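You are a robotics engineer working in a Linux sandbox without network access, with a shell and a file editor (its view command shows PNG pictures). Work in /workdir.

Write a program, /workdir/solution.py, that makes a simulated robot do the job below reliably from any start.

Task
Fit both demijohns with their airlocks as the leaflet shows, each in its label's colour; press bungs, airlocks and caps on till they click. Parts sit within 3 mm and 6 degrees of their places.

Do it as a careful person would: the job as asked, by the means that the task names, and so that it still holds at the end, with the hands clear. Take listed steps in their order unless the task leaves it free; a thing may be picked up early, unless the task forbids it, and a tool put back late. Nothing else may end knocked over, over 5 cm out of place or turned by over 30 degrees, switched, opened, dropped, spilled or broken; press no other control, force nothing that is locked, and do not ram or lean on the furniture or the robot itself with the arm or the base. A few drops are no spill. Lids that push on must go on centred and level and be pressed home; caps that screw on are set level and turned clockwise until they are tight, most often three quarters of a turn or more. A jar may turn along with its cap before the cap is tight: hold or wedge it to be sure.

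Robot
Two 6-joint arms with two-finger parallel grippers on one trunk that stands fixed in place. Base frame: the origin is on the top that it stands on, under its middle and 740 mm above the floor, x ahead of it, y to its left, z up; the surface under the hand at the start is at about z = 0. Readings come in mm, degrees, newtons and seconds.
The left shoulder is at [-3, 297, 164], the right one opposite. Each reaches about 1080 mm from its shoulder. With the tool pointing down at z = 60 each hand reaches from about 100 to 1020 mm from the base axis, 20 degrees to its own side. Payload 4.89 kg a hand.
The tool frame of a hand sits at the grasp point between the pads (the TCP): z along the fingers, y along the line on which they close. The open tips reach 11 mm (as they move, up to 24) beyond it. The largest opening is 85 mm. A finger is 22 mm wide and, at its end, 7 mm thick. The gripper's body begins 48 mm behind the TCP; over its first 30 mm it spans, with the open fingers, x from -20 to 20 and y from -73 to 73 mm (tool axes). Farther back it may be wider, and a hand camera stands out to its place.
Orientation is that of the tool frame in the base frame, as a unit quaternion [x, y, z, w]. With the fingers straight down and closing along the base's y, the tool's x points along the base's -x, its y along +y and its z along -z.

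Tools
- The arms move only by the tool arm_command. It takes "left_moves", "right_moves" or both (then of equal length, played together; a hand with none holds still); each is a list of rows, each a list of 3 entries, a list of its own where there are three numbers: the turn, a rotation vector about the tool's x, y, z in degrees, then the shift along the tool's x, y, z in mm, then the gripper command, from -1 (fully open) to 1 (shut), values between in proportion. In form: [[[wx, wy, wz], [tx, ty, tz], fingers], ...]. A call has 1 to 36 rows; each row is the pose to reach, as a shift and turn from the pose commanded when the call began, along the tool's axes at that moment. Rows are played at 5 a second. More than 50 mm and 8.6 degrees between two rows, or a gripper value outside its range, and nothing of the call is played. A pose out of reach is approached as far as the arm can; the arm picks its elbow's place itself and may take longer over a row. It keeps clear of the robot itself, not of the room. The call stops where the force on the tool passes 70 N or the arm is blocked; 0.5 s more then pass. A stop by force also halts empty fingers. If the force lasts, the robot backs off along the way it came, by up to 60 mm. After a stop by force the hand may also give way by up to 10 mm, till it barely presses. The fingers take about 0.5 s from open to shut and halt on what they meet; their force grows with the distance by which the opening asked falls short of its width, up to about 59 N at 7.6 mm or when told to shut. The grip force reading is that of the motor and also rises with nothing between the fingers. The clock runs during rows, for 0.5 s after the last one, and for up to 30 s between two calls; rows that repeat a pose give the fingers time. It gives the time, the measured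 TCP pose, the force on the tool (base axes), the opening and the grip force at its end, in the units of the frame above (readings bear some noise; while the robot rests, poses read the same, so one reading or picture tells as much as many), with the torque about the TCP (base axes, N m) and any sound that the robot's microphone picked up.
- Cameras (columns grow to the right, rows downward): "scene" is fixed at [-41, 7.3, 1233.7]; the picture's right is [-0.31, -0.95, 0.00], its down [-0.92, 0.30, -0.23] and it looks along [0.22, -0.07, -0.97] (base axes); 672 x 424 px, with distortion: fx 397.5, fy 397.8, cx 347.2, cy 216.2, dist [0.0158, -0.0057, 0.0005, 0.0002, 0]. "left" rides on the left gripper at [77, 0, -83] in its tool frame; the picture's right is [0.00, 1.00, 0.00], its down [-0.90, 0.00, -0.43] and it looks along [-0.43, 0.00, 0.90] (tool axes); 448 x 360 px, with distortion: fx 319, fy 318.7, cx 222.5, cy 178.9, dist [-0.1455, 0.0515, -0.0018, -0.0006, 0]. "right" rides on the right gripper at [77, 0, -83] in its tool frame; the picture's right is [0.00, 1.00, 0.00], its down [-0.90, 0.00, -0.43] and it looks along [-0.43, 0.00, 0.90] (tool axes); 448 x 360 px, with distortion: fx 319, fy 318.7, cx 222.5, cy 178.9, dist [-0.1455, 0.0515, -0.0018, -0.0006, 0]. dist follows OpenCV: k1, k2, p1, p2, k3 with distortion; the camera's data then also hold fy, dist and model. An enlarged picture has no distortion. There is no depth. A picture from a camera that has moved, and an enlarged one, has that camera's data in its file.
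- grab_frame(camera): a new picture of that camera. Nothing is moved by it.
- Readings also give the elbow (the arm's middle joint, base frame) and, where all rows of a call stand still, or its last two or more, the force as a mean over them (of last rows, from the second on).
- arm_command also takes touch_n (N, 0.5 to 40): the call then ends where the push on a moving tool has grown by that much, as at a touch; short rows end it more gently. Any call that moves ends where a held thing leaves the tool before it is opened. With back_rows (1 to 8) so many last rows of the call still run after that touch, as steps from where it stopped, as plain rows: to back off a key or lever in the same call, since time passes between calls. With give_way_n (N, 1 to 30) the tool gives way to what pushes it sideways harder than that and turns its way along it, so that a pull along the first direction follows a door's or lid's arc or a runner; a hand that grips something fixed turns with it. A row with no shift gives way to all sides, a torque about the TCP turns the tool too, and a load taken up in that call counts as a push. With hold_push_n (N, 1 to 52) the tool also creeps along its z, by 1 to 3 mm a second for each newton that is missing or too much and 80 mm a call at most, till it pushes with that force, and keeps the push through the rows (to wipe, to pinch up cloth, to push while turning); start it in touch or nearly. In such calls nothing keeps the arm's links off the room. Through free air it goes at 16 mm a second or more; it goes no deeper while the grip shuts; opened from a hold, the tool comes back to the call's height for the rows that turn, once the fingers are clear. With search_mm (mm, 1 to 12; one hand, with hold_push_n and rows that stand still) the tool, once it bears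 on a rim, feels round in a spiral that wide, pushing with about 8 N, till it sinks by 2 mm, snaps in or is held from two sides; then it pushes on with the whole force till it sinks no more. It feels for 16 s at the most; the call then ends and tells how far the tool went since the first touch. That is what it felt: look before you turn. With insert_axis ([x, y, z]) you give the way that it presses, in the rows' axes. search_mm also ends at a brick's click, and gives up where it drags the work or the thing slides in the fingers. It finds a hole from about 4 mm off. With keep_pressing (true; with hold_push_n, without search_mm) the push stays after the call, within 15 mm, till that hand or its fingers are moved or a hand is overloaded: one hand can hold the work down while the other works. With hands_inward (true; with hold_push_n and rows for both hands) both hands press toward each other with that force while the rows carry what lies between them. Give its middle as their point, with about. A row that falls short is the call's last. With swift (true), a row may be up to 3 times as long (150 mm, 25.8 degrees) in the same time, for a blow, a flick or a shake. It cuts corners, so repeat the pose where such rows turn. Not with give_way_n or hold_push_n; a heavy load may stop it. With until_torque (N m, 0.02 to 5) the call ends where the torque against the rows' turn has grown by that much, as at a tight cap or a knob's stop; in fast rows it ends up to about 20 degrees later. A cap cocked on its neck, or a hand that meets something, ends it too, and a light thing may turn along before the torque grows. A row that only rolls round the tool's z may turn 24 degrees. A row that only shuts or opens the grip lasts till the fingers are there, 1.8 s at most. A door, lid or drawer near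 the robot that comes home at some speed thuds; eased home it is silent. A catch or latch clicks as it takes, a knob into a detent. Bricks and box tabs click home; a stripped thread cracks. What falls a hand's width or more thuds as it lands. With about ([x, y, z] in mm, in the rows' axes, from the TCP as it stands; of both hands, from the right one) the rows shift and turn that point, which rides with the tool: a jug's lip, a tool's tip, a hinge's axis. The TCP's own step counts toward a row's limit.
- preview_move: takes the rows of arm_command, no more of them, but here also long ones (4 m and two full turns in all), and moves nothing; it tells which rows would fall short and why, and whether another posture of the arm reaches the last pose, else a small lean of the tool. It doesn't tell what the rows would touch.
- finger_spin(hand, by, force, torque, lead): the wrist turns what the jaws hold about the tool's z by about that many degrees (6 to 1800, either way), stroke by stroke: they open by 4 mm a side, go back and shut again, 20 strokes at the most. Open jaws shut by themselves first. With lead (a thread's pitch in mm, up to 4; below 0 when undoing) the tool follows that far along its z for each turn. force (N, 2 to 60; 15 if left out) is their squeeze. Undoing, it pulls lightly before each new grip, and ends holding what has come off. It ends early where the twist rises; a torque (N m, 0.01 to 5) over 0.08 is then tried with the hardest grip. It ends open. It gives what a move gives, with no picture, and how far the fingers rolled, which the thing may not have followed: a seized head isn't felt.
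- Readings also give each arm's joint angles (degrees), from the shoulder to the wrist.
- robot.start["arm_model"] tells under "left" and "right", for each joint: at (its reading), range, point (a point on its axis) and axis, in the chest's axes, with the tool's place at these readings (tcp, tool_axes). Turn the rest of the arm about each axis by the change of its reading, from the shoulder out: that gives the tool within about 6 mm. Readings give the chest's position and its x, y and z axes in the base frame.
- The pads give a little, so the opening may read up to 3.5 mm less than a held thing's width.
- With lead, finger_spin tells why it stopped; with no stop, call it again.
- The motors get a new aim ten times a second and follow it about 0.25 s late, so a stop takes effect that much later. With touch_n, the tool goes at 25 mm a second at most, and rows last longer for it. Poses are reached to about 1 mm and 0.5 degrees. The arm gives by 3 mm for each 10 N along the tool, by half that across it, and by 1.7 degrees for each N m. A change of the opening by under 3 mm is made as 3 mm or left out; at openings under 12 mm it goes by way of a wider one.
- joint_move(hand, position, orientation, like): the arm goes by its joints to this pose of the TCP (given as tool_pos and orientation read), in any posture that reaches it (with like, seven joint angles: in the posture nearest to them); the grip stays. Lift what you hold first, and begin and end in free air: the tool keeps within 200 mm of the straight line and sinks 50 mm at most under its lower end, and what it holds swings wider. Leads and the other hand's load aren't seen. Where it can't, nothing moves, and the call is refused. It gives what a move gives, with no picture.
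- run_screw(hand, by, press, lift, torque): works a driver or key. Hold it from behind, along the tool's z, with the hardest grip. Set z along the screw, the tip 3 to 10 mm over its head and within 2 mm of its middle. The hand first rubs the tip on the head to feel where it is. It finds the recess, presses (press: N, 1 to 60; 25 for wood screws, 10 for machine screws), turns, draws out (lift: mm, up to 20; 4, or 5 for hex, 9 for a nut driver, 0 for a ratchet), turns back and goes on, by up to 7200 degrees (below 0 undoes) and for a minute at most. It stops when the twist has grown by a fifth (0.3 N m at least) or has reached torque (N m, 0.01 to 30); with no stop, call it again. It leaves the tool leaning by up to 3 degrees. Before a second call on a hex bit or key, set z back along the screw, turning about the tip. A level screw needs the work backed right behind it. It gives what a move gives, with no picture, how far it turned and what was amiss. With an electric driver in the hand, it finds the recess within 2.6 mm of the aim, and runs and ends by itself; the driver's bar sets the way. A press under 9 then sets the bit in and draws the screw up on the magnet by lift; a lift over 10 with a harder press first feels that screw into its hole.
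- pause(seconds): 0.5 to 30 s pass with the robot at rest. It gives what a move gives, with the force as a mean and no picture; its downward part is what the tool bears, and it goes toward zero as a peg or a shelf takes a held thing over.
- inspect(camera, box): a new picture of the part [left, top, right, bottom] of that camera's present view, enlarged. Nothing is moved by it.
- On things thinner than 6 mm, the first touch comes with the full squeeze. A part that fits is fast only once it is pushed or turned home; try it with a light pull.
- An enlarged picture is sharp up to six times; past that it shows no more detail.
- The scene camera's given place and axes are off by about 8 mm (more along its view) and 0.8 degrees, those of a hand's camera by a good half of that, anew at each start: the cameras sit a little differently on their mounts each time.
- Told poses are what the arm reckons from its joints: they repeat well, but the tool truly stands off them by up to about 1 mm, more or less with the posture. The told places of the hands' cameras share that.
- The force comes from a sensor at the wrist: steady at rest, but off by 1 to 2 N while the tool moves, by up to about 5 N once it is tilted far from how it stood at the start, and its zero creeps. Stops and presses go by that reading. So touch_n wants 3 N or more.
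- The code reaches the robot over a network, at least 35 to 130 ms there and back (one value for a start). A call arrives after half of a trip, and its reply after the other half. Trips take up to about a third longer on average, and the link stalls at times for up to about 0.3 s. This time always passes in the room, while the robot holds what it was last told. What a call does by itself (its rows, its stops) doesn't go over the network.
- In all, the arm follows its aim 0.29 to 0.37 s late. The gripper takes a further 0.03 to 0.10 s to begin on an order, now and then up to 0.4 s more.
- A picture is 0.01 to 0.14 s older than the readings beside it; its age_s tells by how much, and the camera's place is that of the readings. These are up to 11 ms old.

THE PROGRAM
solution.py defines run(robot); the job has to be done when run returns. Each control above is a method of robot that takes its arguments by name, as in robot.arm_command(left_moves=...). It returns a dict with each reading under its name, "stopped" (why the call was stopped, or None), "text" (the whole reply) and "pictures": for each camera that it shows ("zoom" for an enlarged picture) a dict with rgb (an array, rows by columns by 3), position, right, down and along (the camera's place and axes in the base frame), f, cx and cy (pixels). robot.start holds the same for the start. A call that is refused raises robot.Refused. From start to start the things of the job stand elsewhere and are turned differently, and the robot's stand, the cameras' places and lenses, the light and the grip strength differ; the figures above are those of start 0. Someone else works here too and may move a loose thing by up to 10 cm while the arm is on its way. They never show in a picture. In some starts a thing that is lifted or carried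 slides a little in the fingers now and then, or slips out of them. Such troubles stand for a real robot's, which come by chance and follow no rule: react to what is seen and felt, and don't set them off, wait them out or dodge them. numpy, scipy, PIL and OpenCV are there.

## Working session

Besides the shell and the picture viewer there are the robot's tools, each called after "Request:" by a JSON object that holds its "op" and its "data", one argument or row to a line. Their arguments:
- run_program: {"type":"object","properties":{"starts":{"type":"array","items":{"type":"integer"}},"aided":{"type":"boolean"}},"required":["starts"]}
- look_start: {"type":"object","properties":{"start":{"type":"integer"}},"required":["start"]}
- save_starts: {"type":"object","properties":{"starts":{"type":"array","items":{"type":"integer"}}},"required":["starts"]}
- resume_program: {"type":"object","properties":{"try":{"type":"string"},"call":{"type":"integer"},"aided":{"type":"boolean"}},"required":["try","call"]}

Start 0 reads:
clock: 0.0
left_tool_pos: [471.1, 60.8, 434.5]
left_orientation: [0.0, 1.0, -0.001, 0.001]
left_contact_force: [0.0, 0.0, 0.0]
left_wrist_torque: [0.0, 0.0, 0.0]
left_grip_width: 85.3
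left_finger_force: 0.1
left_joint angles: [26.9, 6.4, 0.0, 70.3, 76.8, 90.0, 26.9]
left_elbow: [99.0, 391.9, 586.0]
right_tool_pos: [423.5, -478.4, 426.3]
right_orientation: [0.0, 1.0, 0.0, 0.0]
right_contact_force: [0.0, 0.0, 0.0]
right_wrist_torque: [0.0, 0.0, 0.0]
right_grip_width: 85.3
right_finger_force: 0.1
right_joint angles: [-30.5, -18.6, 0.0, 93.6, 74.9, 90.0, -30.5]
right_elbow: [-53.0, -345.0, 566.9]
chest position: [0.2, -0.1, 164.0]
chest axes: [[1.0, 0.0, 0.0], [0.0, 1.0, 0.0], [0.0, 0.0, 1.0]]
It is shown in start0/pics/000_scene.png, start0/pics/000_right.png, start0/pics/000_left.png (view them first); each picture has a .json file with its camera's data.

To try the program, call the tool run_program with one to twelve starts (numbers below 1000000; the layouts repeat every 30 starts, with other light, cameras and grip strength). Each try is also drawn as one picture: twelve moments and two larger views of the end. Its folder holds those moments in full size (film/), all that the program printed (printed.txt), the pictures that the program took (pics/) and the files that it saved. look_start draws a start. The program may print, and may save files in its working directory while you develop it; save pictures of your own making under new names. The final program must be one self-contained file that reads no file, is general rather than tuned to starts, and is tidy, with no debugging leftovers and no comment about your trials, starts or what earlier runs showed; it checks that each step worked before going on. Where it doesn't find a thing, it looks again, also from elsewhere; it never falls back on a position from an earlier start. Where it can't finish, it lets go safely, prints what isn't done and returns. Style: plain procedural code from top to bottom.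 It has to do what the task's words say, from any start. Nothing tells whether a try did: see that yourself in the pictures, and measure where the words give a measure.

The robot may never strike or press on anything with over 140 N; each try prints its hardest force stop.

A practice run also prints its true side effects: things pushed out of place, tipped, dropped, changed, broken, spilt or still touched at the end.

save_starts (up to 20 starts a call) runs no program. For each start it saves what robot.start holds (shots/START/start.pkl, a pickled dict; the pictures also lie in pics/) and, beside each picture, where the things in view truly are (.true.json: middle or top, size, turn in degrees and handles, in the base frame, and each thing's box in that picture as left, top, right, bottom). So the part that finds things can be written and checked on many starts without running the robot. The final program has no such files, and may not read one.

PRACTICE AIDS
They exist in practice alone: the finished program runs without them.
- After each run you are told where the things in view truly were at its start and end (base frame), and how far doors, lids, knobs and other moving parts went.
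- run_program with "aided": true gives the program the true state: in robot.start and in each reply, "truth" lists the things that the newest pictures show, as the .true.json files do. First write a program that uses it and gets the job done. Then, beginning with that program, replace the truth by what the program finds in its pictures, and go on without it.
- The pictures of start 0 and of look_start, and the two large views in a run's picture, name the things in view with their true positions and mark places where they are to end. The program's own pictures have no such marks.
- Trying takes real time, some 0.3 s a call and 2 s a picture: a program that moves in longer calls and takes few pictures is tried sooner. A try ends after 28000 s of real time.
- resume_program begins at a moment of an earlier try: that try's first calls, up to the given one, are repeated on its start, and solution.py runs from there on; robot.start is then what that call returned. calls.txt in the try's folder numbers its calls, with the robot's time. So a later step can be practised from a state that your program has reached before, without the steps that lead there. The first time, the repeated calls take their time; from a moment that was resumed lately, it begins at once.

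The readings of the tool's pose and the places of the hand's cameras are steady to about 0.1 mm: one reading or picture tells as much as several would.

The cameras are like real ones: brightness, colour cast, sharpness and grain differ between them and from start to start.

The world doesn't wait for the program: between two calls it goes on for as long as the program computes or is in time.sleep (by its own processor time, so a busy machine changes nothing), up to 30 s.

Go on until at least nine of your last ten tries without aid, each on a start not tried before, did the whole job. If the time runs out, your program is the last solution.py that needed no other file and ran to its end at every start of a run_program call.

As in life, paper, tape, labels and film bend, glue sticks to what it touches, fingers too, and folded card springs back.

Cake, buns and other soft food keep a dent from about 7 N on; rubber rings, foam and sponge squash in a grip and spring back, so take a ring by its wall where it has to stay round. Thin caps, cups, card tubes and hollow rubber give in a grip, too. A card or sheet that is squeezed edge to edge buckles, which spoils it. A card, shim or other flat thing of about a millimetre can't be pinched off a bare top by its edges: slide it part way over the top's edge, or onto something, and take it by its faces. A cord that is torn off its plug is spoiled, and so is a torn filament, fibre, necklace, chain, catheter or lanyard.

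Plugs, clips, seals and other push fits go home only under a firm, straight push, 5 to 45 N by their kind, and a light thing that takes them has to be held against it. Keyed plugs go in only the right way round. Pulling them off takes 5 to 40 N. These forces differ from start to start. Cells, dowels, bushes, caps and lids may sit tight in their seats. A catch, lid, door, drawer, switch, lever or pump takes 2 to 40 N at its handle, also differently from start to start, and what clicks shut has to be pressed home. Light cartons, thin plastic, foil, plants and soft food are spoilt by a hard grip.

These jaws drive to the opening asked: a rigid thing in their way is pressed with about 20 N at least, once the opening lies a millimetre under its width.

```bash
cd /workdir; ls -laR . | head -50; cat start0/pics/*.json; nproc; free -g; python3 -c "import cv2, numpy, scipy; print(cv2.__version__, numpy.__version__, scipy.__version__)"
```

```text
.:
total 16
drwxr-xr-x  4 agent agent 4096 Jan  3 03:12 .
drwxr-xr-x 22 root  root  4096 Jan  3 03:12 ..
drwxr-xr-x  2 agent agent 4096 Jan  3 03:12 pics
drwxr-xr-x  3 agent agent 4096 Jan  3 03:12 start0

./pics:
total 8
drwxr-xr-x 2 agent agent 4096 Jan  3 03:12 .
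drwxr-xr-x 4 agent agent 4096 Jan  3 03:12 ..

./start0:
total 12
drwxr-xr-x 3 agent agent 4096 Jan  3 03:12 .
drwxr-xr-x 4 agent agent 4096 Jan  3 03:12 ..
drwxr-xr-x 2 agent agent 4096 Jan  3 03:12 pics

./start0/pics:
total 908
drwxr-xr-x 2 agent agent   4096 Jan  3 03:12 .
drwxr-xr-x 3 agent agent   4096 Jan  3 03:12 ..
-rw-r--r-- 1 agent agent    269 Jan  1  1970 000_left.json
-rw-r--r-- 1 agent agent 200372 Jan  1  1970 000_left.png
-rw-r--r-- 1 agent agent    272 Jan  1  1970 000_right.json
-rw-r--r-- 1 agent agent 215931 Jan  1  1970 000_right.png
-rw-r--r-- 1 agent agent    271 Jan  1  1970 000_scene.json
-rw-r--r-- 1 agent agent 487833 Jan  1  1970 000_scene.png
{"position": [392.5, 60.5, 517.4], "right": [-0.0007, 1.0, -0.0003], "down": [0.9025, 0.0007, 0.4307], "along": [0.4307, 0.0, -0.9025], "f": 319.0, "cx": 222.5, "cy": 178.9, "fy": 318.7, "dist": [-0.1455, 0.0515, -0.0018, -0.0006, 0], "model": "radial", "age_s": 0.041}{"position": [345.9, -478.8, 509.0], "right": [0.0004, 1.0, 0.0015], "down": [0.9035, -0.001, 0.4286], "along": [0.4286, 0.0011, -0.9035], "f": 319.0, "cx": 222.5, "cy": 178.9, "fy": 318.7, "dist": [-0.1455, 0.0515, -0.0018, -0.0006, 0], "model": "radial", "age_s": 0.031}{"position": [-41.0, 7.3, 1233.7], "right": [-0.313, -0.9497, 0.0], "down": [-0.9246, 0.3047, -0.2286], "along": [0.2171, -0.0715, -0.9735], "f": 397.5, "cx": 347.2, "cy": 216.2, "fy": 397.8, "dist": [0.0158, -0.0057, 0.0005, 0.0002, 0], "model": "radial", "age_s": 0.05}2
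               total        used        free      shared  buff/cache   available
Mem:               3           0           3           0           0           3
Swap:              0           0           0
4.12.0 2.3.5 1.16.1
```

View /workdir/start0/pics/000_scene.png

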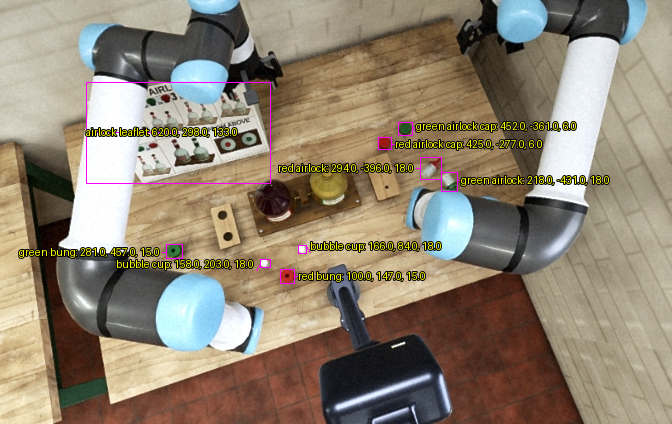

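View /workdir/start0/pics/000_left.png

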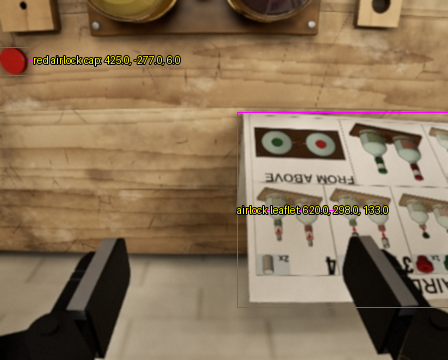

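View /workdir/start0/pics/000_right.png

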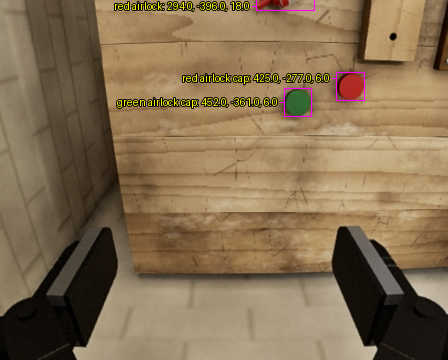

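Request:
{"op": "save_starts", "data": {
  "starts": [0,1,2,3,4,5,6,7,8,9,10,11,12,13,14,15,16,17,18,19]
}}

```text
shots/0: start.pkl, pics/000_scene.true.json, pics/000_right.true.json, pics/000_left.true.json
shots/1: start.pkl, pics/000_scene.true.json, pics/000_right.true.json, pics/000_left.true.json
shots/2: start.pkl, pics/000_scene.true.json, pics/000_right.true.json, pics/000_left.true.json
shots/3: start.pkl, pics/000_scene.true.json, pics/000_right.true.json, pics/000_left.true.json
shots/4: start.pkl, pics/000_scene.true.json, pics/000_right.true.json, pics/000_left.true.json
shots/5: start.pkl, pics/000_scene.true.json, pics/000_right.true.json, pics/000_left.true.json
shots/6: start.pkl, pics/000_scene.true.json, pics/000_right.true.json, pics/000_left.true.json
shots/7: start.pkl, pics/000_scene.true.json, pics/000_right.true.json, pics/000_left.true.json
shots/8: start.pkl, pics/000_scene.true.json, pics/000_right.true.json, pics/000_left.true.json
shots/9: start.pkl, pics/000_scene.true.json, pics/000_right.true.json, pics/000_left.true.json
shots/10: start.pkl, pics/000_scene.true.json, pics/000_right.true.json, pics/000_left.true.json
shots/11: start.pkl, pics/000_scene.true.json, pics/000_right.true.json, pics/000_left.true.json
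shots/12: start.pkl, pics/000_scene.true.json, pics/000_right.true.json, pics/000_left.true.json
shots/13: start.pkl, pics/000_scene.true.json, pics/000_right.true.json, pics/000_left.true.json
shots/14: start.pkl, pics/000_scene.true.json, pics/000_right.true.json, pics/000_left.true.json
shots/15: start.pkl, pics/000_scene.true.json, pics/000_right.true.json, pics/000_left.true.json
shots/16: start.pkl, pics/000_scene.true.json, pics/000_right.true.json, pics/000_left.true.json
shots/17: start.pkl, pics/000_scene.true.json, pics/000_right.true.json, pics/000_left.true.json
shots/18: start.pkl, pics/000_scene.true.json, pics/000_right.true.json, pics/000_left.true.json
shots/19: start.pkl, pics/000_scene.true.json, pics/000_right.true.json, pics/000_left.true.json
```

Request:
{"op": "look_start", "data": {
  "start": 1
}}

```text
clock: 0.0
left_tool_pos: [456.1, 131.3, 416.3]
left_orientation: [0.0, 1.0, 0.0, -0.001]
left_contact_force: [0.0, 0.0, 0.0]
left_wrist_torque: [0.0, 0.0, 0.0]
left_grip_width: 85.3
left_finger_force: 0.1
left_joint angles: [20.2, -1.9, 0.0, 81.6, 79.7, 90.0, 20.2]
left_elbow: [44.9, 418.0, 589.1]
right_tool_pos: [506.7, -240.6, 400.5]
right_orientation: [0.0, 1.0, 0.0, -0.001]
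right_contact_force: [0.0, 0.0, 0.0]
right_wrist_torque: [0.0, 0.0, 0.0]
right_grip_width: 85.3
right_finger_force: 0.0
right_joint angles: [5.7, -3.4, 0.0, 85.5, 82.0, 90.0, 5.7]
right_elbow: [34.0, -416.0, 587.8]
chest position: [-0.0, 0.0, 163.9]
chest axes: [[1.0, -0.0002, 0.0], [0.0002, 1.0, 0.0], [0.0, 0.0, 1.0]]
pictures: runs/002_start1/pics/000_scene.png, runs/002_start1/pics/000_right.png, runs/002_start1/pics/000_left.png
```

```bash
cd /workdir; ls -R shots/0; cat shots/0/pics/000_scene.true.json; echo; cat shots/0/pics/000_left.true.json; echo; python3 -c "
import pickle
s=pickle.load(open('shots/0/start.pkl','rb'))
for k,v in s.items():
    if k=='pictures':
        for c,p in v.items(): print(c,{a:(b if a!='rgb' else b.shape) for a,b in p.items()})
    else: print(k,':',v)
"
```

```text
shots/0:
pics
start.pkl

shots/0/pics:
000_left.json
000_left.png
000_left.true.json
000_right.json
000_right.png
000_right.true.json
000_scene.json
000_scene.png
000_scene.true.json
{"time_s": 0.0, "things": [{"name": "bubble cup", "centre": [166.0, 84.0, 18.0], "size": [21.0, 21.0, 36.0], "yaw": 65.0, "tilt": 0, "foot_top_z": [0.0, 36.0], "box": [298, 245, 306, 253]}, {"name": "bubble cup", "centre": [158.0, 203.0, 18.0], "size": [21.0, 21.0, 36.0], "yaw": -47.0, "tilt": 0, "foot_top_z": [0.0, 36.0], "box": [260, 259, 270, 267]}, {"name": "red bung", "centre": [100.0, 147.0, 15.0], "size": [42.0, 42.0, 30.0], "yaw": -97.0, "tilt": 0, "foot_top_z": [0.0, 30.0], "box": [280, 269, 294, 283]}, {"name": "red airlock", "centre": [294.0, -396.0, 18.0], "size": [36.0, 36.0, 78.0], "yaw": 118.0, "tilt": 90, "foot_top_z": [0.0, 36.0], "box": [420, 157, 441, 179]}, {"name": "red airlock cap", "centre": [425.0, -277.0, 6.0], "size": [42.0, 42.0, 12.0], "yaw": -5.0, "tilt": 0, "foot_top_z":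 [0.0, 12.0], "box": [378, 137, 391, 149]}, {"name": "green bung", "centre": [281.0, 457.0, 15.0], "size": [42.0, 42.0, 30.0], "yaw": 180.0, "tilt": 0, "foot_top_z": [0.0, 30.0], "box": [166, 244, 182, 258]}, {"name": "green airlock", "centre": [218.0, -431.0, 18.0], "size": [36.0, 36.0, 78.0], "yaw": 13.0, "tilt": 90, "foot_top_z": [0.0, 36.0], "box": [441, 172, 457, 191]}, {"name": "green airlock cap", "centre": [452.0, -361.0, 6.0], "size": [42.0, 42.0, 12.0], "yaw": -17.0, "tilt": 0, "foot_top_z": [0.0, 12.0], "box": [398, 122, 412, 135]}, {"name": "airlock leaflet", "centre": [620.0, 298.0, 133.0], "size": [420.0, 193.0, 265.0], "yaw": -92.0, "tilt": 0, "foot_top_z": [0.0, 265.0], "box": [86, 82, 270, 183]}]}
{"time_s": 0.0, "things": [{"name": "bubble cup", "centre": [166.0, 84.0, 18.0], "size": [21.0, 21.0, 36.0], "yaw": 65.0, "tilt": 0, "foot_top_z": [0.0, 36.0]}, {"name": "bubble cup", "centre": [158.0, 203.0, 18.0], "size": [21.0, 21.0, 36.0], "yaw": -47.0, "tilt": 0, "foot_top_z": [0.0, 36.0]}, {"name": "red bung", "centre": [100.0, 147.0, 15.0], "size": [42.0, 42.0, 30.0], "yaw": -97.0, "tilt": 0, "foot_top_z": [0.0, 30.0]}, {"name": "red airlock", "centre": [294.0, -396.0, 18.0], "size": [36.0, 36.0, 78.0], "yaw": 118.0, "tilt": 90, "foot_top_z": [0.0, 36.0]}, {"name": "red airlock cap", "centre": [425.0, -277.0, 6.0], "size": [42.0, 42.0, 12.0], "yaw": -5.0, "tilt": 0, "foot_top_z": [0.0, 12.0], "box": [-1, 47, 29, 75]}, {"name": "green bung", "centre": [281.0, 457.0, 15.0], "size": [42.0, 42.0, 30.0], "yaw": 180.0, "tilt": 0, "foot_top_z": [0.0, 30.0]}, {"name": "green airlock", "centre": [218.0, -431.0, 18.0], "size": [36.0, 36.0, 78.0], "yaw": 13.0, "tilt": 90, "foot_top_z": [0.0, 36.0]}, {"name": "green airlock cap", "centre": [452.0, -361.0, 6.0], "size":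 [42.0, 42.0, 12.0], "yaw": -17.0, "tilt": 0, "foot_top_z": [0.0, 12.0]}, {"name": "airlock leaflet", "centre": [620.0, 298.0, 133.0], "size": [420.0, 193.0, 265.0], "yaw": -92.0, "tilt": 0, "foot_top_z": [0.0, 265.0], "box": [237, 112, 456, 307]}]}
stopped : None
text : clock: 0.0
left_tool_pos: [471.1, 60.8, 434.5]
left_orientation: [0.0, 1.0, -0.001, 0.001]
left_contact_force: [0.0, 0.0, 0.0]
left_wrist_torque: [0.0, 0.0, 0.0]
left_grip_width: 85.3
left_finger_force: 0.1
left_joint angles: [26.9, 6.4, 0.0, 70.3, 76.8, 90.0, 26.9]
left_elbow: [99.0, 391.9, 586.0]
right_tool_pos: [423.5, -478.4, 426.3]
right_orientation: [0.0, 1.0, 0.0, 0.0]
right_contact_force: [0.0, 0.0, 0.0]
right_wrist_torque: [0.0, 0.0, 0.0]
right_grip_width: 85.3
right_finger_force: 0.1
right_joint angles: [-30.5, -18.6, 0.0, 93.6, 74.9, 90.0, -30.5]
right_elbow: [-53.0, -345.0, 566.9]
chest position: [0.2, -0.1, 164.0]
chest axes: [[1.0, 0.0, 0.0], [0.0, 1.0, 0.0], [0.0, 0.0, 1.0]]
clock : 0.0
left_tool_pos : [471.1, 60.8, 434.5]
left_orientation : [0.0, 1.0, -0.001, 0.001]
left_contact_force : [0.0, 0.0, 0.0]
left_wrist_torque : [0.0, 0.0, 0.0]
left_grip_width : 85.3
left_finger_force : 0.1
left_joint angles : [26.9, 6.4, 0.0, 70.3, 76.8, 90.0, 26.9]
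left_elbow : [99.0, 391.9, 586.0]
right_tool_pos : [423.5, -478.4, 426.3]
right_orientation : [0.0, 1.0, 0.0, 0.0]
right_contact_force : [0.0, 0.0, 0.0]
right_wrist_torque : [0.0, 0.0, 0.0]
right_grip_width : 85.3
right_finger_force : 0.1
right_joint angles : [-30.5, -18.6, 0.0, 93.6, 74.9, 90.0, -30.5]
right_elbow : [-53.0, -345.0, 566.9]
chest position : [0.2, -0.1, 164.0]
chest axes : [[1.0, 0.0, 0.0], [0.0, 1.0, 0.0], [0.0, 0.0, 1.0]]
scene {'position': array([ -41. ,    7.3, 1233.7]), 'right': array([-0.313 , -0.9497,  0.    ]), 'down': array([-0.9246,  0.3047, -0.2286]), 'along': array([ 0.2171, -0.0715, -0.9735]), 'f': 397.5, 'cx': 347.2, 'cy': 216.2, 'fy': 397.8, 'dist': array([ 0.0158, -0.0057,  0.0005,  0.0002,  0.    ]), 'model': 'radial', 'age_s': 0.05, 'rgb': (424, 672, 3)}
right {'position': array([ 345.9, -478.8,  509. ]), 'right': array([4.0e-04, 1.0e+00, 1.5e-03]), 'down': array([ 0.9035, -0.001 ,  0.4286]), 'along': array([ 0.4286,  0.0011, -0.9035]), 'f': 319.0, 'cx': 222.5, 'cy': 178.9, 'fy': 318.7, 'dist': array([-0.1455,  0.0515, -0.0018, -0.0006,  0.    ]), 'model': 'radial', 'age_s': 0.031, 'rgb': (360, 448, 3)}
left {'position': array([392.5,  60.5, 517.4]), 'right': array([-7.e-04,  1.e+00, -3.e-04]), 'down': array([9.025e-01, 7.000e-04, 4.307e-01]), 'along': array([ 0.4307,  0.    , -0.9025]), 'f': 319.0, 'cx': 222.5, 'cy': 178.9, 'fy': 318.7, 'dist': array([-0.1455,  0.0515, -0.0018, -0.0006,  0.    ]), 'model': 'radial', 'age_s': 0.041, 'rgb': (360, 448, 3)}
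arm_model : {'left': {'at': [26.94, 6.37, 0.0, 70.33, 76.8, 89.99, 26.94], 'range': [[-170.0, 170.0], [-95.0, 112.0], [0.0, 0.0], [2.0, 164.0], [-66.0, 273.0], [-170.0, 170.0], [-175.0, 175.0]], 'point': [[60.0, 420.0, 0.0], [-2.5, 297.0, 0.0], [-2.5, 297.0, 0.0], [98.8, 392.4, 422.4], [438.9, 219.6, 512.6], [381.4, 106.4, 512.6], [470.7, 61.0, 412.8]], 'axis': [[0.0, 0.0, -1.0], [0.453, 0.8915, 0.0], [0.0, 0.0, 0.0], [0.453, 0.8915, 0.0], [-0.453, -0.8915, 0.0], [0.8915, -0.453, 0.0018], [-0.0015, 0.001, 1.0]], 'slides': [False, False, False, False, False, False, False], 'tcp': [470.9, 60.8, 270.8], 'tool_axes': [[-1.0, -0.0001, -0.0015], [-0.0001, 1.0, -0.001], [0.0015, -0.001, -1.0]]}, 'right': {'at': [-30.52, -18.6, 0.0, 93.57, 74.94, 89.98, -30.48], 'range': [[-170.0, 170.0], [-95.0, 112.0], [0.0, 0.0], [2.0, 164.0], [-66.0, 273.0], [-170.0, 170.0], [-175.0, 175.0]], 'point': [[60.0, -420.0, 0.0], [130.1, -301.1, 0.0], [130.1, -301.1, 0.0], [-53.2, -345.1, 402.8], [272.9, -537.4, 504.5], [337.4, -428.0, 504.5], [423.5, -478.7, 404.4]], 'axis': [[0.0, 0.0, 1.0], [0.5078, 0.8615, 0.0], [0.0, 0.0, 0.0], [0.5078, 0.8615, 0.0], [-0.5078, -0.8615, 0.0], [-0.8615, 0.5078, 0.0006], [-0.0004, 0.0006, -1.0]], 'slides': [False, False, False, False, False, False, False], 'tcp': [423.5, -478.6, 262.4], 'tool_axes': [[-1.0, 0.0007, 0.0004], [0.0007, 1.0, 0.0006], [-0.0004, 0.0006, -1.0]]}}
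```

View /workdir/runs/002_start1/pics/000_scene.png

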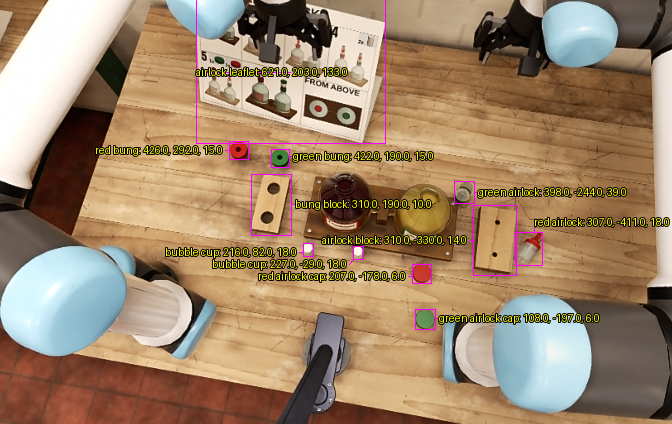

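```bash
cd /workdir; python3 -c "
import json
for s in range(20):
    d=json.load(open(f'shots/{s}/pics/000_scene.true.json'))
    print('---',s)
    for t in d['things']:
        print('  ',t['name'],t['centre'],t['size'],t['yaw'],t['tilt'],{k:v for k,v in t.items() if k not in('name','centre','size','yaw','tilt','box','foot_top_z')})
"
python3 -c "
import pickle,cv2,numpy as np
for g in range(5):
    ims=[pickle.load(open(f'shots/{s}/start.pkl','rb'))['pictures']['scene']['rgb'] for s in range(4*g,4*g+4)]
    m=np.vstack([np.hstack(ims[:2]),np.hstack(ims[2:])])
    cv2.imwrite(f'pics/m{g}.png',m[:,:,::-1])
"
```

```text
--- 0
   bubble cup [166.0, 84.0, 18.0] [21.0, 21.0, 36.0] 65.0 0 {}
   bubble cup [158.0, 203.0, 18.0] [21.0, 21.0, 36.0] -47.0 0 {}
   red bung [100.0, 147.0, 15.0] [42.0, 42.0, 30.0] -97.0 0 {}
   red airlock [294.0, -396.0, 18.0] [36.0, 36.0, 78.0] 118.0 90 {}
   red airlock cap [425.0, -277.0, 6.0] [42.0, 42.0, 12.0] -5.0 0 {}
   green bung [281.0, 457.0, 15.0] [42.0, 42.0, 30.0] 180.0 0 {}
   green airlock [218.0, -431.0, 18.0] [36.0, 36.0, 78.0] 13.0 90 {}
   green airlock cap [452.0, -361.0, 6.0] [42.0, 42.0, 12.0] -17.0 0 {}
   airlock leaflet [620.0, 298.0, 133.0] [420.0, 193.0, 265.0] -92.0 0 {}
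--- 1
   bubble cup [216.0, 82.0, 18.0] [21.0, 21.0, 36.0] 16.0 0 {}
   bubble cup [227.0, -29.0, 18.0] [21.0, 21.0, 36.0] 83.0 0 {}
   red bung [426.0, 292.0, 15.0] [42.0, 42.0, 30.0] -123.0 0 {}
   red airlock [307.0, -411.0, 18.0] [36.0, 36.0, 78.0] 153.0 90 {}
   red airlock cap [207.0, -178.0, 6.0] [42.0, 42.0, 12.0] -140.0 0 {}
   green bung [422.0, 190.0, 15.0] [42.0, 42.0, 30.0] -153.0 0 {}
   green airlock [398.0, -244.0, 39.0] [36.0, 36.0, 78.0] -117.0 0 {}
   green airlock cap [108.0, -197.0, 6.0] [42.0, 42.0, 12.0] -59.0 0 {}
   airlock leaflet [621.0, 203.0, 133.0] [420.0, 193.0, 265.0] -96.0 0 {}
   bung block [310.0, 190.0, 10.0] [64.0, 136.0, 20.0] -90.0 0 {}
   airlock block [310.0, -330.0, 14.0] [80.0, 144.0, 28.0] -90.0 0 {}
--- 2
   bubble cup [360.0, 214.0, 18.0] [21.0, 21.0, 36.0] 176.0 0 {}
   bubble cup [400.0, 374.0, 18.0] [21.0, 21.0, 36.0] 106.0 0 {}
   red bung [326.0, 481.0, 15.0] [42.0, 42.0, 30.0] -127.0 0 {}
   red airlock cap [209.0, -410.0, 6.0] [42.0, 42.0, 12.0] 117.0 0 {}
   green bung [275.0, 215.0, 16.0] [42.0, 42.0, 30.0] 113.0 5 {}
   green airlock [202.0, -83.0, 18.0] [36.0, 36.0, 78.0] 143.0 90 {}
   green airlock cap [200.0, -201.0, 6.0] [42.0, 42.0, 12.0] 86.0 0 {}
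   airlock leaflet [618.0, 304.0, 133.0] [420.0, 193.0, 265.0] -103.0 0 {}
   airlock block [310.0, -230.0, 14.0] [80.0, 144.0, 28.0] -90.0 0 {}
   bung block [310.0, 290.0, 10.0] [64.0, 136.0, 20.0] -90.0 0 {}
--- 3
   bubble cup [177.0, 234.0, 18.0] [21.0, 21.0, 36.0] -120.0 0 {}
   bubble cup [168.0, 77.0, 18.0] [21.0, 21.0, 36.0] 132.0 0 {}
   red bung [256.0, 427.0, 15.0] [42.0, 42.0, 30.0] 114.0 0 {}
   red airlock [383.0, -160.0, 21.0] [36.0, 36.0, 78.0] -138.0 95 {}
   red airlock cap [378.0, -372.0, 6.0] [42.0, 42.0, 12.0] 165.0 0 {}
   green bung [210.0, 161.0, 15.0] [42.0, 42.0, 30.0] -8.0 0 {}
   green airlock [201.0, -11.0, 18.0] [36.0, 36.0, 78.0] -15.0 90 {}
   green airlock cap [203.0, -373.0, 6.0] [42.0, 42.0, 12.0] 53.0 0 {}
   airlock leaflet [601.0, 317.0, 133.0] [420.0, 193.0, 265.0] -69.0 0 {}
   airlock block [310.0, -230.0, 14.0] [80.0, 144.0, 28.0] -90.0 0 {}
   bung block [310.0, 290.0, 10.0] [64.0, 136.0, 20.0] -90.0 0 {}
--- 4
   bubble cup [186.0, 213.0, 18.0] [21.0, 21.0, 36.0] 138.0 0 {}
   bubble cup [453.0, 261.0, 18.0] [21.0, 21.0, 36.0] -94.0 0 {}
   red bung [409.0, 430.0, 15.0] [42.0, 42.0, 30.0] 78.0 0 {}
   red airlock [449.0, -174.0, 18.0] [36.0, 36.0, 78.0] -19.0 90 {}
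   red airlock cap [318.0, -323.0, 6.0] [42.0, 42.0, 12.0] -140.0 0 {}
   green bung [272.0, 393.0, 15.0] [42.0, 42.0, 30.0] -16.0 0 {}
   airlock leaflet [586.0, 306.0, 133.0] [420.0, 193.0, 265.0] -91.0 0 {}
   airlock block [310.0, -230.0, 14.0] [80.0, 144.0, 28.0] -90.0 0 {}
   bung block [310.0, 290.0, 10.0] [64.0, 136.0, 20.0] -90.0 0 {}
--- 5
   bubble cup [250.0, 384.0, 18.0] [21.0, 21.0, 36.0] -176.0 0 {}
   bubble cup [230.0, 427.0, 18.0] [21.0, 21.0, 36.0] 51.0 0 {}
   red bung [441.0, 244.0, 15.0] [42.0, 42.0, 30.0] -108.0 0 {}
   red airlock [206.0, -330.0, 18.0] [36.0, 36.0, 78.0] 49.0 90 {}
   red airlock cap [438.0, -46.0, 6.0] [42.0, 42.0, 12.0] 53.0 0 {}
   green bung [468.0, 36.0, 15.0] [42.0, 42.0, 30.0] -158.0 0 {}
   green airlock [313.0, -339.0, 18.0] [36.0, 36.0, 78.0] 133.0 90 {}
   airlock leaflet [659.0, 313.0, 133.0] [420.0, 193.0, 265.0] -81.0 0 {}
   airlock block [310.0, -230.0, 14.0] [80.0, 144.0, 28.0] -90.0 0 {}
--- 6
   bubble cup [221.0, 90.0, 18.0] [21.0, 21.0, 36.0] -120.0 0 {}
   bubble cup [284.0, 300.0, 18.0] [21.0, 21.0, 36.0] -71.0 0 {}
   red bung [294.0, 368.0, 15.0] [42.0, 42.0, 30.0] 158.0 0 {}
   red airlock [128.0, -67.0, 18.0] [36.0, 36.0, 78.0] 25.0 90 {}
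   red airlock cap [446.0, -394.0, 6.0] [42.0, 42.0, 12.0] -40.0 0 {}
   green bung [118.0, 167.0, 15.0] [42.0, 42.0, 30.0] -139.0 0 {}
   green airlock [190.0, -160.0, 18.0] [36.0, 36.0, 78.0] 4.0 90 {}
   green airlock cap [295.0, -419.0, 6.0] [42.0, 42.0, 12.0] -104.0 0 {}
   airlock leaflet [632.0, 348.0, 133.0] [420.0, 193.0, 265.0] -73.0 0 {}
   bung block [310.0, 190.0, 10.0] [64.0, 136.0, 20.0] -90.0 0 {}
   airlock block [310.0, -330.0, 14.0] [80.0, 144.0, 28.0] -90.0 0 {}
--- 7
   bubble cup [406.0, 362.0, 18.0] [21.0, 21.0, 36.0] -166.0 0 {}
   bubble cup [397.0, 161.0, 18.0] [21.0, 21.0, 36.0] 76.0 0 {}
   red bung [458.0, 137.0, 15.0] [42.0, 42.0, 30.0] -56.0 0 {}
   red airlock [415.0, -101.0, 21.0] [36.0, 36.0, 78.0] 54.0 95 {}
   red airlock cap [348.0, -416.0, 6.0] [42.0, 42.0, 12.0] -128.0 0 {}
   green bung [265.0, 327.0, 15.0] [42.0, 42.0, 30.0] 24.0 0 {}
   green airlock [491.0, -384.0, 18.0] [36.0, 36.0, 78.0] 141.0 90 {}
   green airlock cap [147.0, -245.0, 6.0] [42.0, 42.0, 12.0] 138.0 0 {}
   airlock leaflet [626.0, 362.0, 133.0] [420.0, 193.0, 265.0] -84.0 0 {}
--- 8
   bubble cup [271.0, 298.0, 18.0] [21.0, 21.0, 36.0] 88.0 0 {}
   bubble cup [400.0, 261.0, 18.0] [21.0, 21.0, 36.0] 97.0 0 {}
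   red bung [115.0, 281.0, 15.0] [42.0, 42.0, 30.0] -54.0 0 {}
   red airlock [156.0, -237.0, 18.0] [36.0, 36.0, 78.0] -83.0 90 {}
   red airlock cap [443.0, -401.0, 6.0] [42.0, 42.0, 12.0] 128.0 0 {}
   green bung [192.0, -108.0, 15.0] [42.0, 42.0, 30.0] 83.0 0 {}
   green airlock [280.0, -261.0, 18.0] [36.0, 36.0, 78.0] -174.0 90 {}
   green airlock cap [221.0, -451.0, 6.0] [42.0, 42.0, 12.0] 34.0 0 {}
   airlock leaflet [578.0, 214.0, 133.0] [420.0, 193.0, 265.0] -86.0 0 {}
   bung block [310.0, 190.0, 10.0] [64.0, 136.0, 20.0] -90.0 0 {}
--- 9
   bubble cup [243.0, 220.0, 18.0] [21.0, 21.0, 36.0] 107.0 0 {}
   bubble cup [336.0, 480.0, 18.0] [21.0, 21.0, 36.0] -161.0 0 {}
   red bung [143.0, 213.0, 15.0] [42.0, 42.0, 30.0] 37.0 0 {}
   red airlock [291.0, -334.0, 18.0] [36.0, 36.0, 78.0] -11.0 90 {}
   red airlock cap [490.0, -236.0, 6.0] [42.0, 42.0, 12.0] 12.0 0 {}
   green bung [435.0, 352.0, 15.0] [42.0, 42.0, 30.0] 59.0 0 {}
   green airlock [450.0, -176.0, 18.0] [36.0, 36.0, 78.0] -178.0 90 {}
   green airlock cap [72.0, -184.0, 6.0] [42.0, 42.0, 12.0] 136.0 0 {}
   airlock leaflet [615.0, 384.0, 133.0] [420.0, 193.0, 265.0] -101.0 0 {}
   airlock block [310.0, -230.0, 14.0] [80.0, 144.0, 28.0] -90.0 0 {}
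--- 10
   bubble cup [210.0, 110.0, 18.0] [21.0, 21.0, 36.0] -74.0 0 {}
   bubble cup [167.0, 278.0, 18.0] [21.0, 21.0, 36.0] -49.0 0 {}
   red bung [288.0, 313.0, 15.0] [42.0, 42.0, 30.0] -63.0 0 {}
   red airlock cap [502.0, -120.0, 6.0] [42.0, 42.0, 12.0] 60.0 0 {}
   green bung [466.0, 4.0, 15.0] [42.0, 42.0, 30.0] -101.0 0 {}
   green airlock [199.0, -216.0, 18.0] [36.0, 36.0, 78.0] 12.0 90 {}
   green airlock cap [438.0, -329.0, 6.0] [42.0, 42.0, 12.0] -165.0 0 {}
   airlock leaflet [565.0, 365.0, 133.0] [420.0, 193.0, 265.0] -102.0 0 {}
   airlock block [310.0, -330.0, 14.0] [80.0, 144.0, 28.0] -90.0 0 {}
   bung block [310.0, 190.0, 10.0] [64.0, 136.0, 20.0] -90.0 0 {}
--- 11
   bubble cup [209.0, 169.0, 18.0] [21.0, 21.0, 36.0] 125.0 0 {}
   bubble cup [202.0, 278.0, 18.0] [21.0, 21.0, 36.0] -149.0 0 {}
   red bung [186.0, 102.0, 15.0] [42.0, 42.0, 30.0] 116.0 0 {}
   red airlock [193.0, -41.0, 18.0] [36.0, 36.0, 78.0] 108.0 90 {}
   red airlock cap [144.0, -203.0, 6.0] [42.0, 42.0, 12.0] -106.0 0 {}
   green bung [384.0, 339.0, 15.0] [42.0, 42.0, 30.0] 131.0 0 {}
   green airlock [315.0, -507.0, 18.0] [36.0, 36.0, 78.0] 38.0 90 {}
   green airlock cap [432.0, -197.0, 6.0] [42.0, 42.0, 12.0] -150.0 0 {}
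   airlock block [310.0, -330.0, 14.0] [80.0, 144.0, 28.0] -90.0 0 {}
--- 12
   bubble cup [167.0, 150.0, 18.0] [21.0, 21.0, 36.0] 2.0 0 {}
   bubble cup [140.0, 215.0, 18.0] [21.0, 21.0, 36.0] -16.0 0 {}
   red bung [315.0, 450.0, 15.0] [42.0, 42.0, 30.0] -178.0 0 {}
   red airlock [357.0, -411.0, 18.0] [36.0, 36.0, 78.0] -20.0 90 {}
   red airlock cap [565.0, -293.0, 6.0] [42.0, 42.0, 12.0] -153.0 0 {}
   green bung [227.0, 197.0, 16.0] [42.0, 42.0, 30.0] 149.0 4 {}
   green airlock [97.0, -265.0, 18.0] [36.0, 36.0, 78.0] -72.0 90 {}
   green airlock cap [446.0, -245.0, 6.0] [42.0, 42.0, 12.0] 151.0 0 {}
   airlock leaflet [521.0, 356.0, 133.0] [420.0, 193.0, 265.0] -83.0 0 {}
   airlock block [310.0, -230.0, 14.0] [80.0, 144.0, 28.0] -90.0 0 {}
   bung block [310.0, 290.0, 10.0] [64.0, 136.0, 20.0] -90.0 0 {}
--- 13
   bubble cup [303.0, 438.0, 18.0] [21.0, 21.0, 36.0] 157.0 0 {}
   bubble cup [145.0, 233.0, 18.0] [21.0, 21.0, 36.0] -157.0 0 {}
   red bung [351.0, 372.0, 15.0] [42.0, 42.0, 30.0] 106.0 0 {}
   red airlock [439.0, -102.0, 18.0] [36.0, 36.0, 78.0] -102.0 90 {}
   red airlock cap [172.0, -353.0, 6.0] [42.0, 42.0, 12.0] -173.0 0 {}
   green bung [203.0, 390.0, 15.0] [42.0, 42.0, 30.0] 134.0 0 {}
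   green airlock [371.0, -411.0, 18.0] [36.0, 36.0, 78.0] 121.0 90 {}
   green airlock cap [194.0, -80.0, 6.0] [42.0, 42.0, 12.0] 39.0 0 {}
   airlock leaflet [576.0, 296.0, 133.0] [420.0, 193.0, 265.0] -83.0 0 {}
   bung block [310.0, 290.0, 10.0] [64.0, 136.0, 20.0] -90.0 0 {}
   airlock block [310.0, -230.0, 14.0] [80.0, 144.0, 28.0] -90.0 0 {}
--- 14
   bubble cup [299.0, 116.0, 18.0] [21.0, 21.0, 36.0] 158.0 0 {}
   bubble cup [173.0, 2.0, 18.0] [21.0, 21.0, 36.0] -63.0 0 {}
   red bung [189.0, 369.0, 15.0] [42.0, 42.0, 30.0] -120.0 0 {}
   red airlock [224.0, -416.0, 18.0] [36.0, 36.0, 78.0] -59.0 90 {}
   red airlock cap [164.0, -59.0, 6.0] [42.0, 42.0, 12.0] -116.0 0 {}
   green bung [330.0, 290.0, 15.0] [42.0, 42.0, 30.0] -50.0 0 {}
   green airlock [438.0, -158.0, 18.0] [36.0, 36.0, 78.0] 121.0 90 {}
   green airlock cap [264.0, -537.0, 6.0] [42.0, 42.0, 12.0] -39.0 0 {}
   airlock leaflet [574.0, 315.0, 133.0] [420.0, 193.0, 265.0] -83.0 0 {}
   bung block [310.0, 190.0, 10.0] [64.0, 136.0, 20.0] -90.0 0 {}
--- 15
   bubble cup [422.0, 201.0, 18.0] [21.0, 21.0, 36.0] -150.0 0 {}
   bubble cup [239.0, 316.0, 18.0] [21.0, 21.0, 36.0] 27.0 0 {}
   red bung [390.0, -123.0, 15.0] [42.0, 42.0, 30.0] -56.0 0 {}
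   red airlock [197.0, -381.0, 18.0] [36.0, 36.0, 78.0] 155.0 90 {}
   green bung [333.0, 350.0, 15.0] [42.0, 42.0, 30.0] -18.0 0 {}
   green airlock [302.0, -216.0, 23.0] [36.0, 36.0, 78.0] -39.0 59 {}
   green airlock cap [161.0, -123.0, 6.0] [42.0, 42.0, 12.0] 109.0 0 {}
   airlock leaflet [595.0, 329.0, 133.0] [420.0, 193.0, 265.0] -79.0 0 {}
   airlock block [290.0, -291.0, 14.0] [80.0, 144.0, 28.0] -91.0 0 {}
--- 16
   bubble cup [331.0, 384.0, 18.0] [21.0, 21.0, 36.0] -36.0 0 {}
   bubble cup [91.0, 250.0, 18.0] [21.0, 21.0, 36.0] -36.0 0 {}
   red bung [329.0, 245.0, 15.0] [42.0, 42.0, 30.0] -125.0 0 {}
   red airlock [300.0, -443.0, 18.0] [36.0, 36.0, 78.0] 73.0 90 {}
   red airlock cap [420.0, -223.0, 6.0] [42.0, 42.0, 12.0] -39.0 0 {}
   green airlock [126.0, -120.0, 21.0] [36.0, 36.0, 78.0] -110.0 95 {}
   green airlock cap [222.0, -498.0, 6.0] [42.0, 42.0, 12.0] -153.0 0 {}
   airlock leaflet [478.0, 249.0, 133.0] [420.0, 193.0, 265.0] -92.0 0 {}
--- 17
   bubble cup [397.0, -98.0, 18.0] [21.0, 21.0, 36.0] 105.0 0 {}
   bubble cup [279.0, 210.0, 18.0] [21.0, 21.0, 36.0] 177.0 0 {}
   red airlock [308.0, -596.0, 18.0] [36.0, 36.0, 78.0] 104.0 90 {}
   red airlock cap [401.0, -240.0, 6.0] [42.0, 42.0, 12.0] 81.0 0 {}
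   green bung [90.0, 106.0, 15.0] [42.0, 42.0, 30.0] -124.0 0 {}
   green airlock [468.0, -388.0, 18.0] [36.0, 36.0, 78.0] -120.0 90 {}
   airlock leaflet [587.0, 219.0, 133.0] [420.0, 193.0, 265.0] -104.0 0 {}
   airlock block [260.0, -380.0, 14.0] [80.0, 144.0, 28.0] -90.0 0 {}
--- 18
   bubble cup [332.0, 425.0, 18.0] [21.0, 21.0, 36.0] -29.0 0 {}
   bubble cup [429.0, 345.0, 18.0] [21.0, 21.0, 36.0] 40.0 0 {}
   red airlock [214.0, 14.0, 18.0] [36.0, 36.0, 78.0] 119.0 90 {}
   red airlock cap [436.0, -359.0, 6.0] [42.0, 42.0, 12.0] 123.0 0 {}
   green bung [422.0, 190.0, 15.0] [42.0, 42.0, 30.0] -100.0 0 {}
   green airlock cap [511.0, -472.0, 6.0] [42.0, 42.0, 12.0] -153.0 0 {}
   airlock leaflet [578.0, 307.0, 133.0] [420.0, 193.0, 265.0] -89.0 0 {}
   bung block [310.0, 190.0, 10.0] [64.0, 136.0, 20.0] -90.0 0 {}
   airlock block [310.0, -330.0, 14.0] [80.0, 144.0, 28.0] -90.0 0 {}
--- 19
   bubble cup [180.0, 334.0, 18.0] [21.0, 21.0, 36.0] 162.0 0 {}
   bubble cup [398.0, 401.0, 18.0] [21.0, 21.0, 36.0] -148.0 0 {}
   red bung [214.0, 176.0, 15.0] [42.0, 42.0, 30.0] -164.0 0 {}
   red airlock cap [317.0, -366.0, 6.0] [42.0, 42.0, 12.0] 109.0 0 {}
   green bung [311.0, 415.0, 15.0] [42.0, 42.0, 30.0] 123.0 0 {}
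   green airlock cap [479.0, -213.0, 6.0] [42.0, 42.0, 12.0] 118.0 0 {}
   airlock leaflet [581.0, 366.0, 133.0] [420.0, 193.0, 265.0] -90.0 0 {}
   bung block [310.0, 290.0, 10.0] [64.0, 136.0, 20.0] -90.0 0 {}
```

Request:
{"op": "save_starts", "data": {
  "starts": [20,21,22,23,24,25,26,27,28,29]
}}

```text
shots/20: start.pkl, pics/000_scene.true.json, pics/000_right.true.json, pics/000_left.true.json
shots/21: start.pkl, pics/000_scene.true.json, pics/000_right.true.json, pics/000_left.true.json
shots/22: start.pkl, pics/000_scene.true.json, pics/000_right.true.json, pics/000_left.true.json
shots/23: start.pkl, pics/000_scene.true.json, pics/000_right.true.json, pics/000_left.true.json
shots/24: start.pkl, pics/000_scene.true.json, pics/000_right.true.json, pics/000_left.true.json
shots/25: start.pkl, pics/000_scene.true.json, pics/000_right.true.json, pics/000_left.true.json
shots/26: start.pkl, pics/000_scene.true.json, pics/000_right.true.json, pics/000_left.true.json
shots/27: start.pkl, pics/000_scene.true.json, pics/000_right.true.json, pics/000_left.true.json
shots/28: start.pkl, pics/000_scene.true.json, pics/000_right.true.json, pics/000_left.true.json
shots/29: start.pkl, pics/000_scene.true.json, pics/000_right.true.json, pics/000_left.true.json
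```

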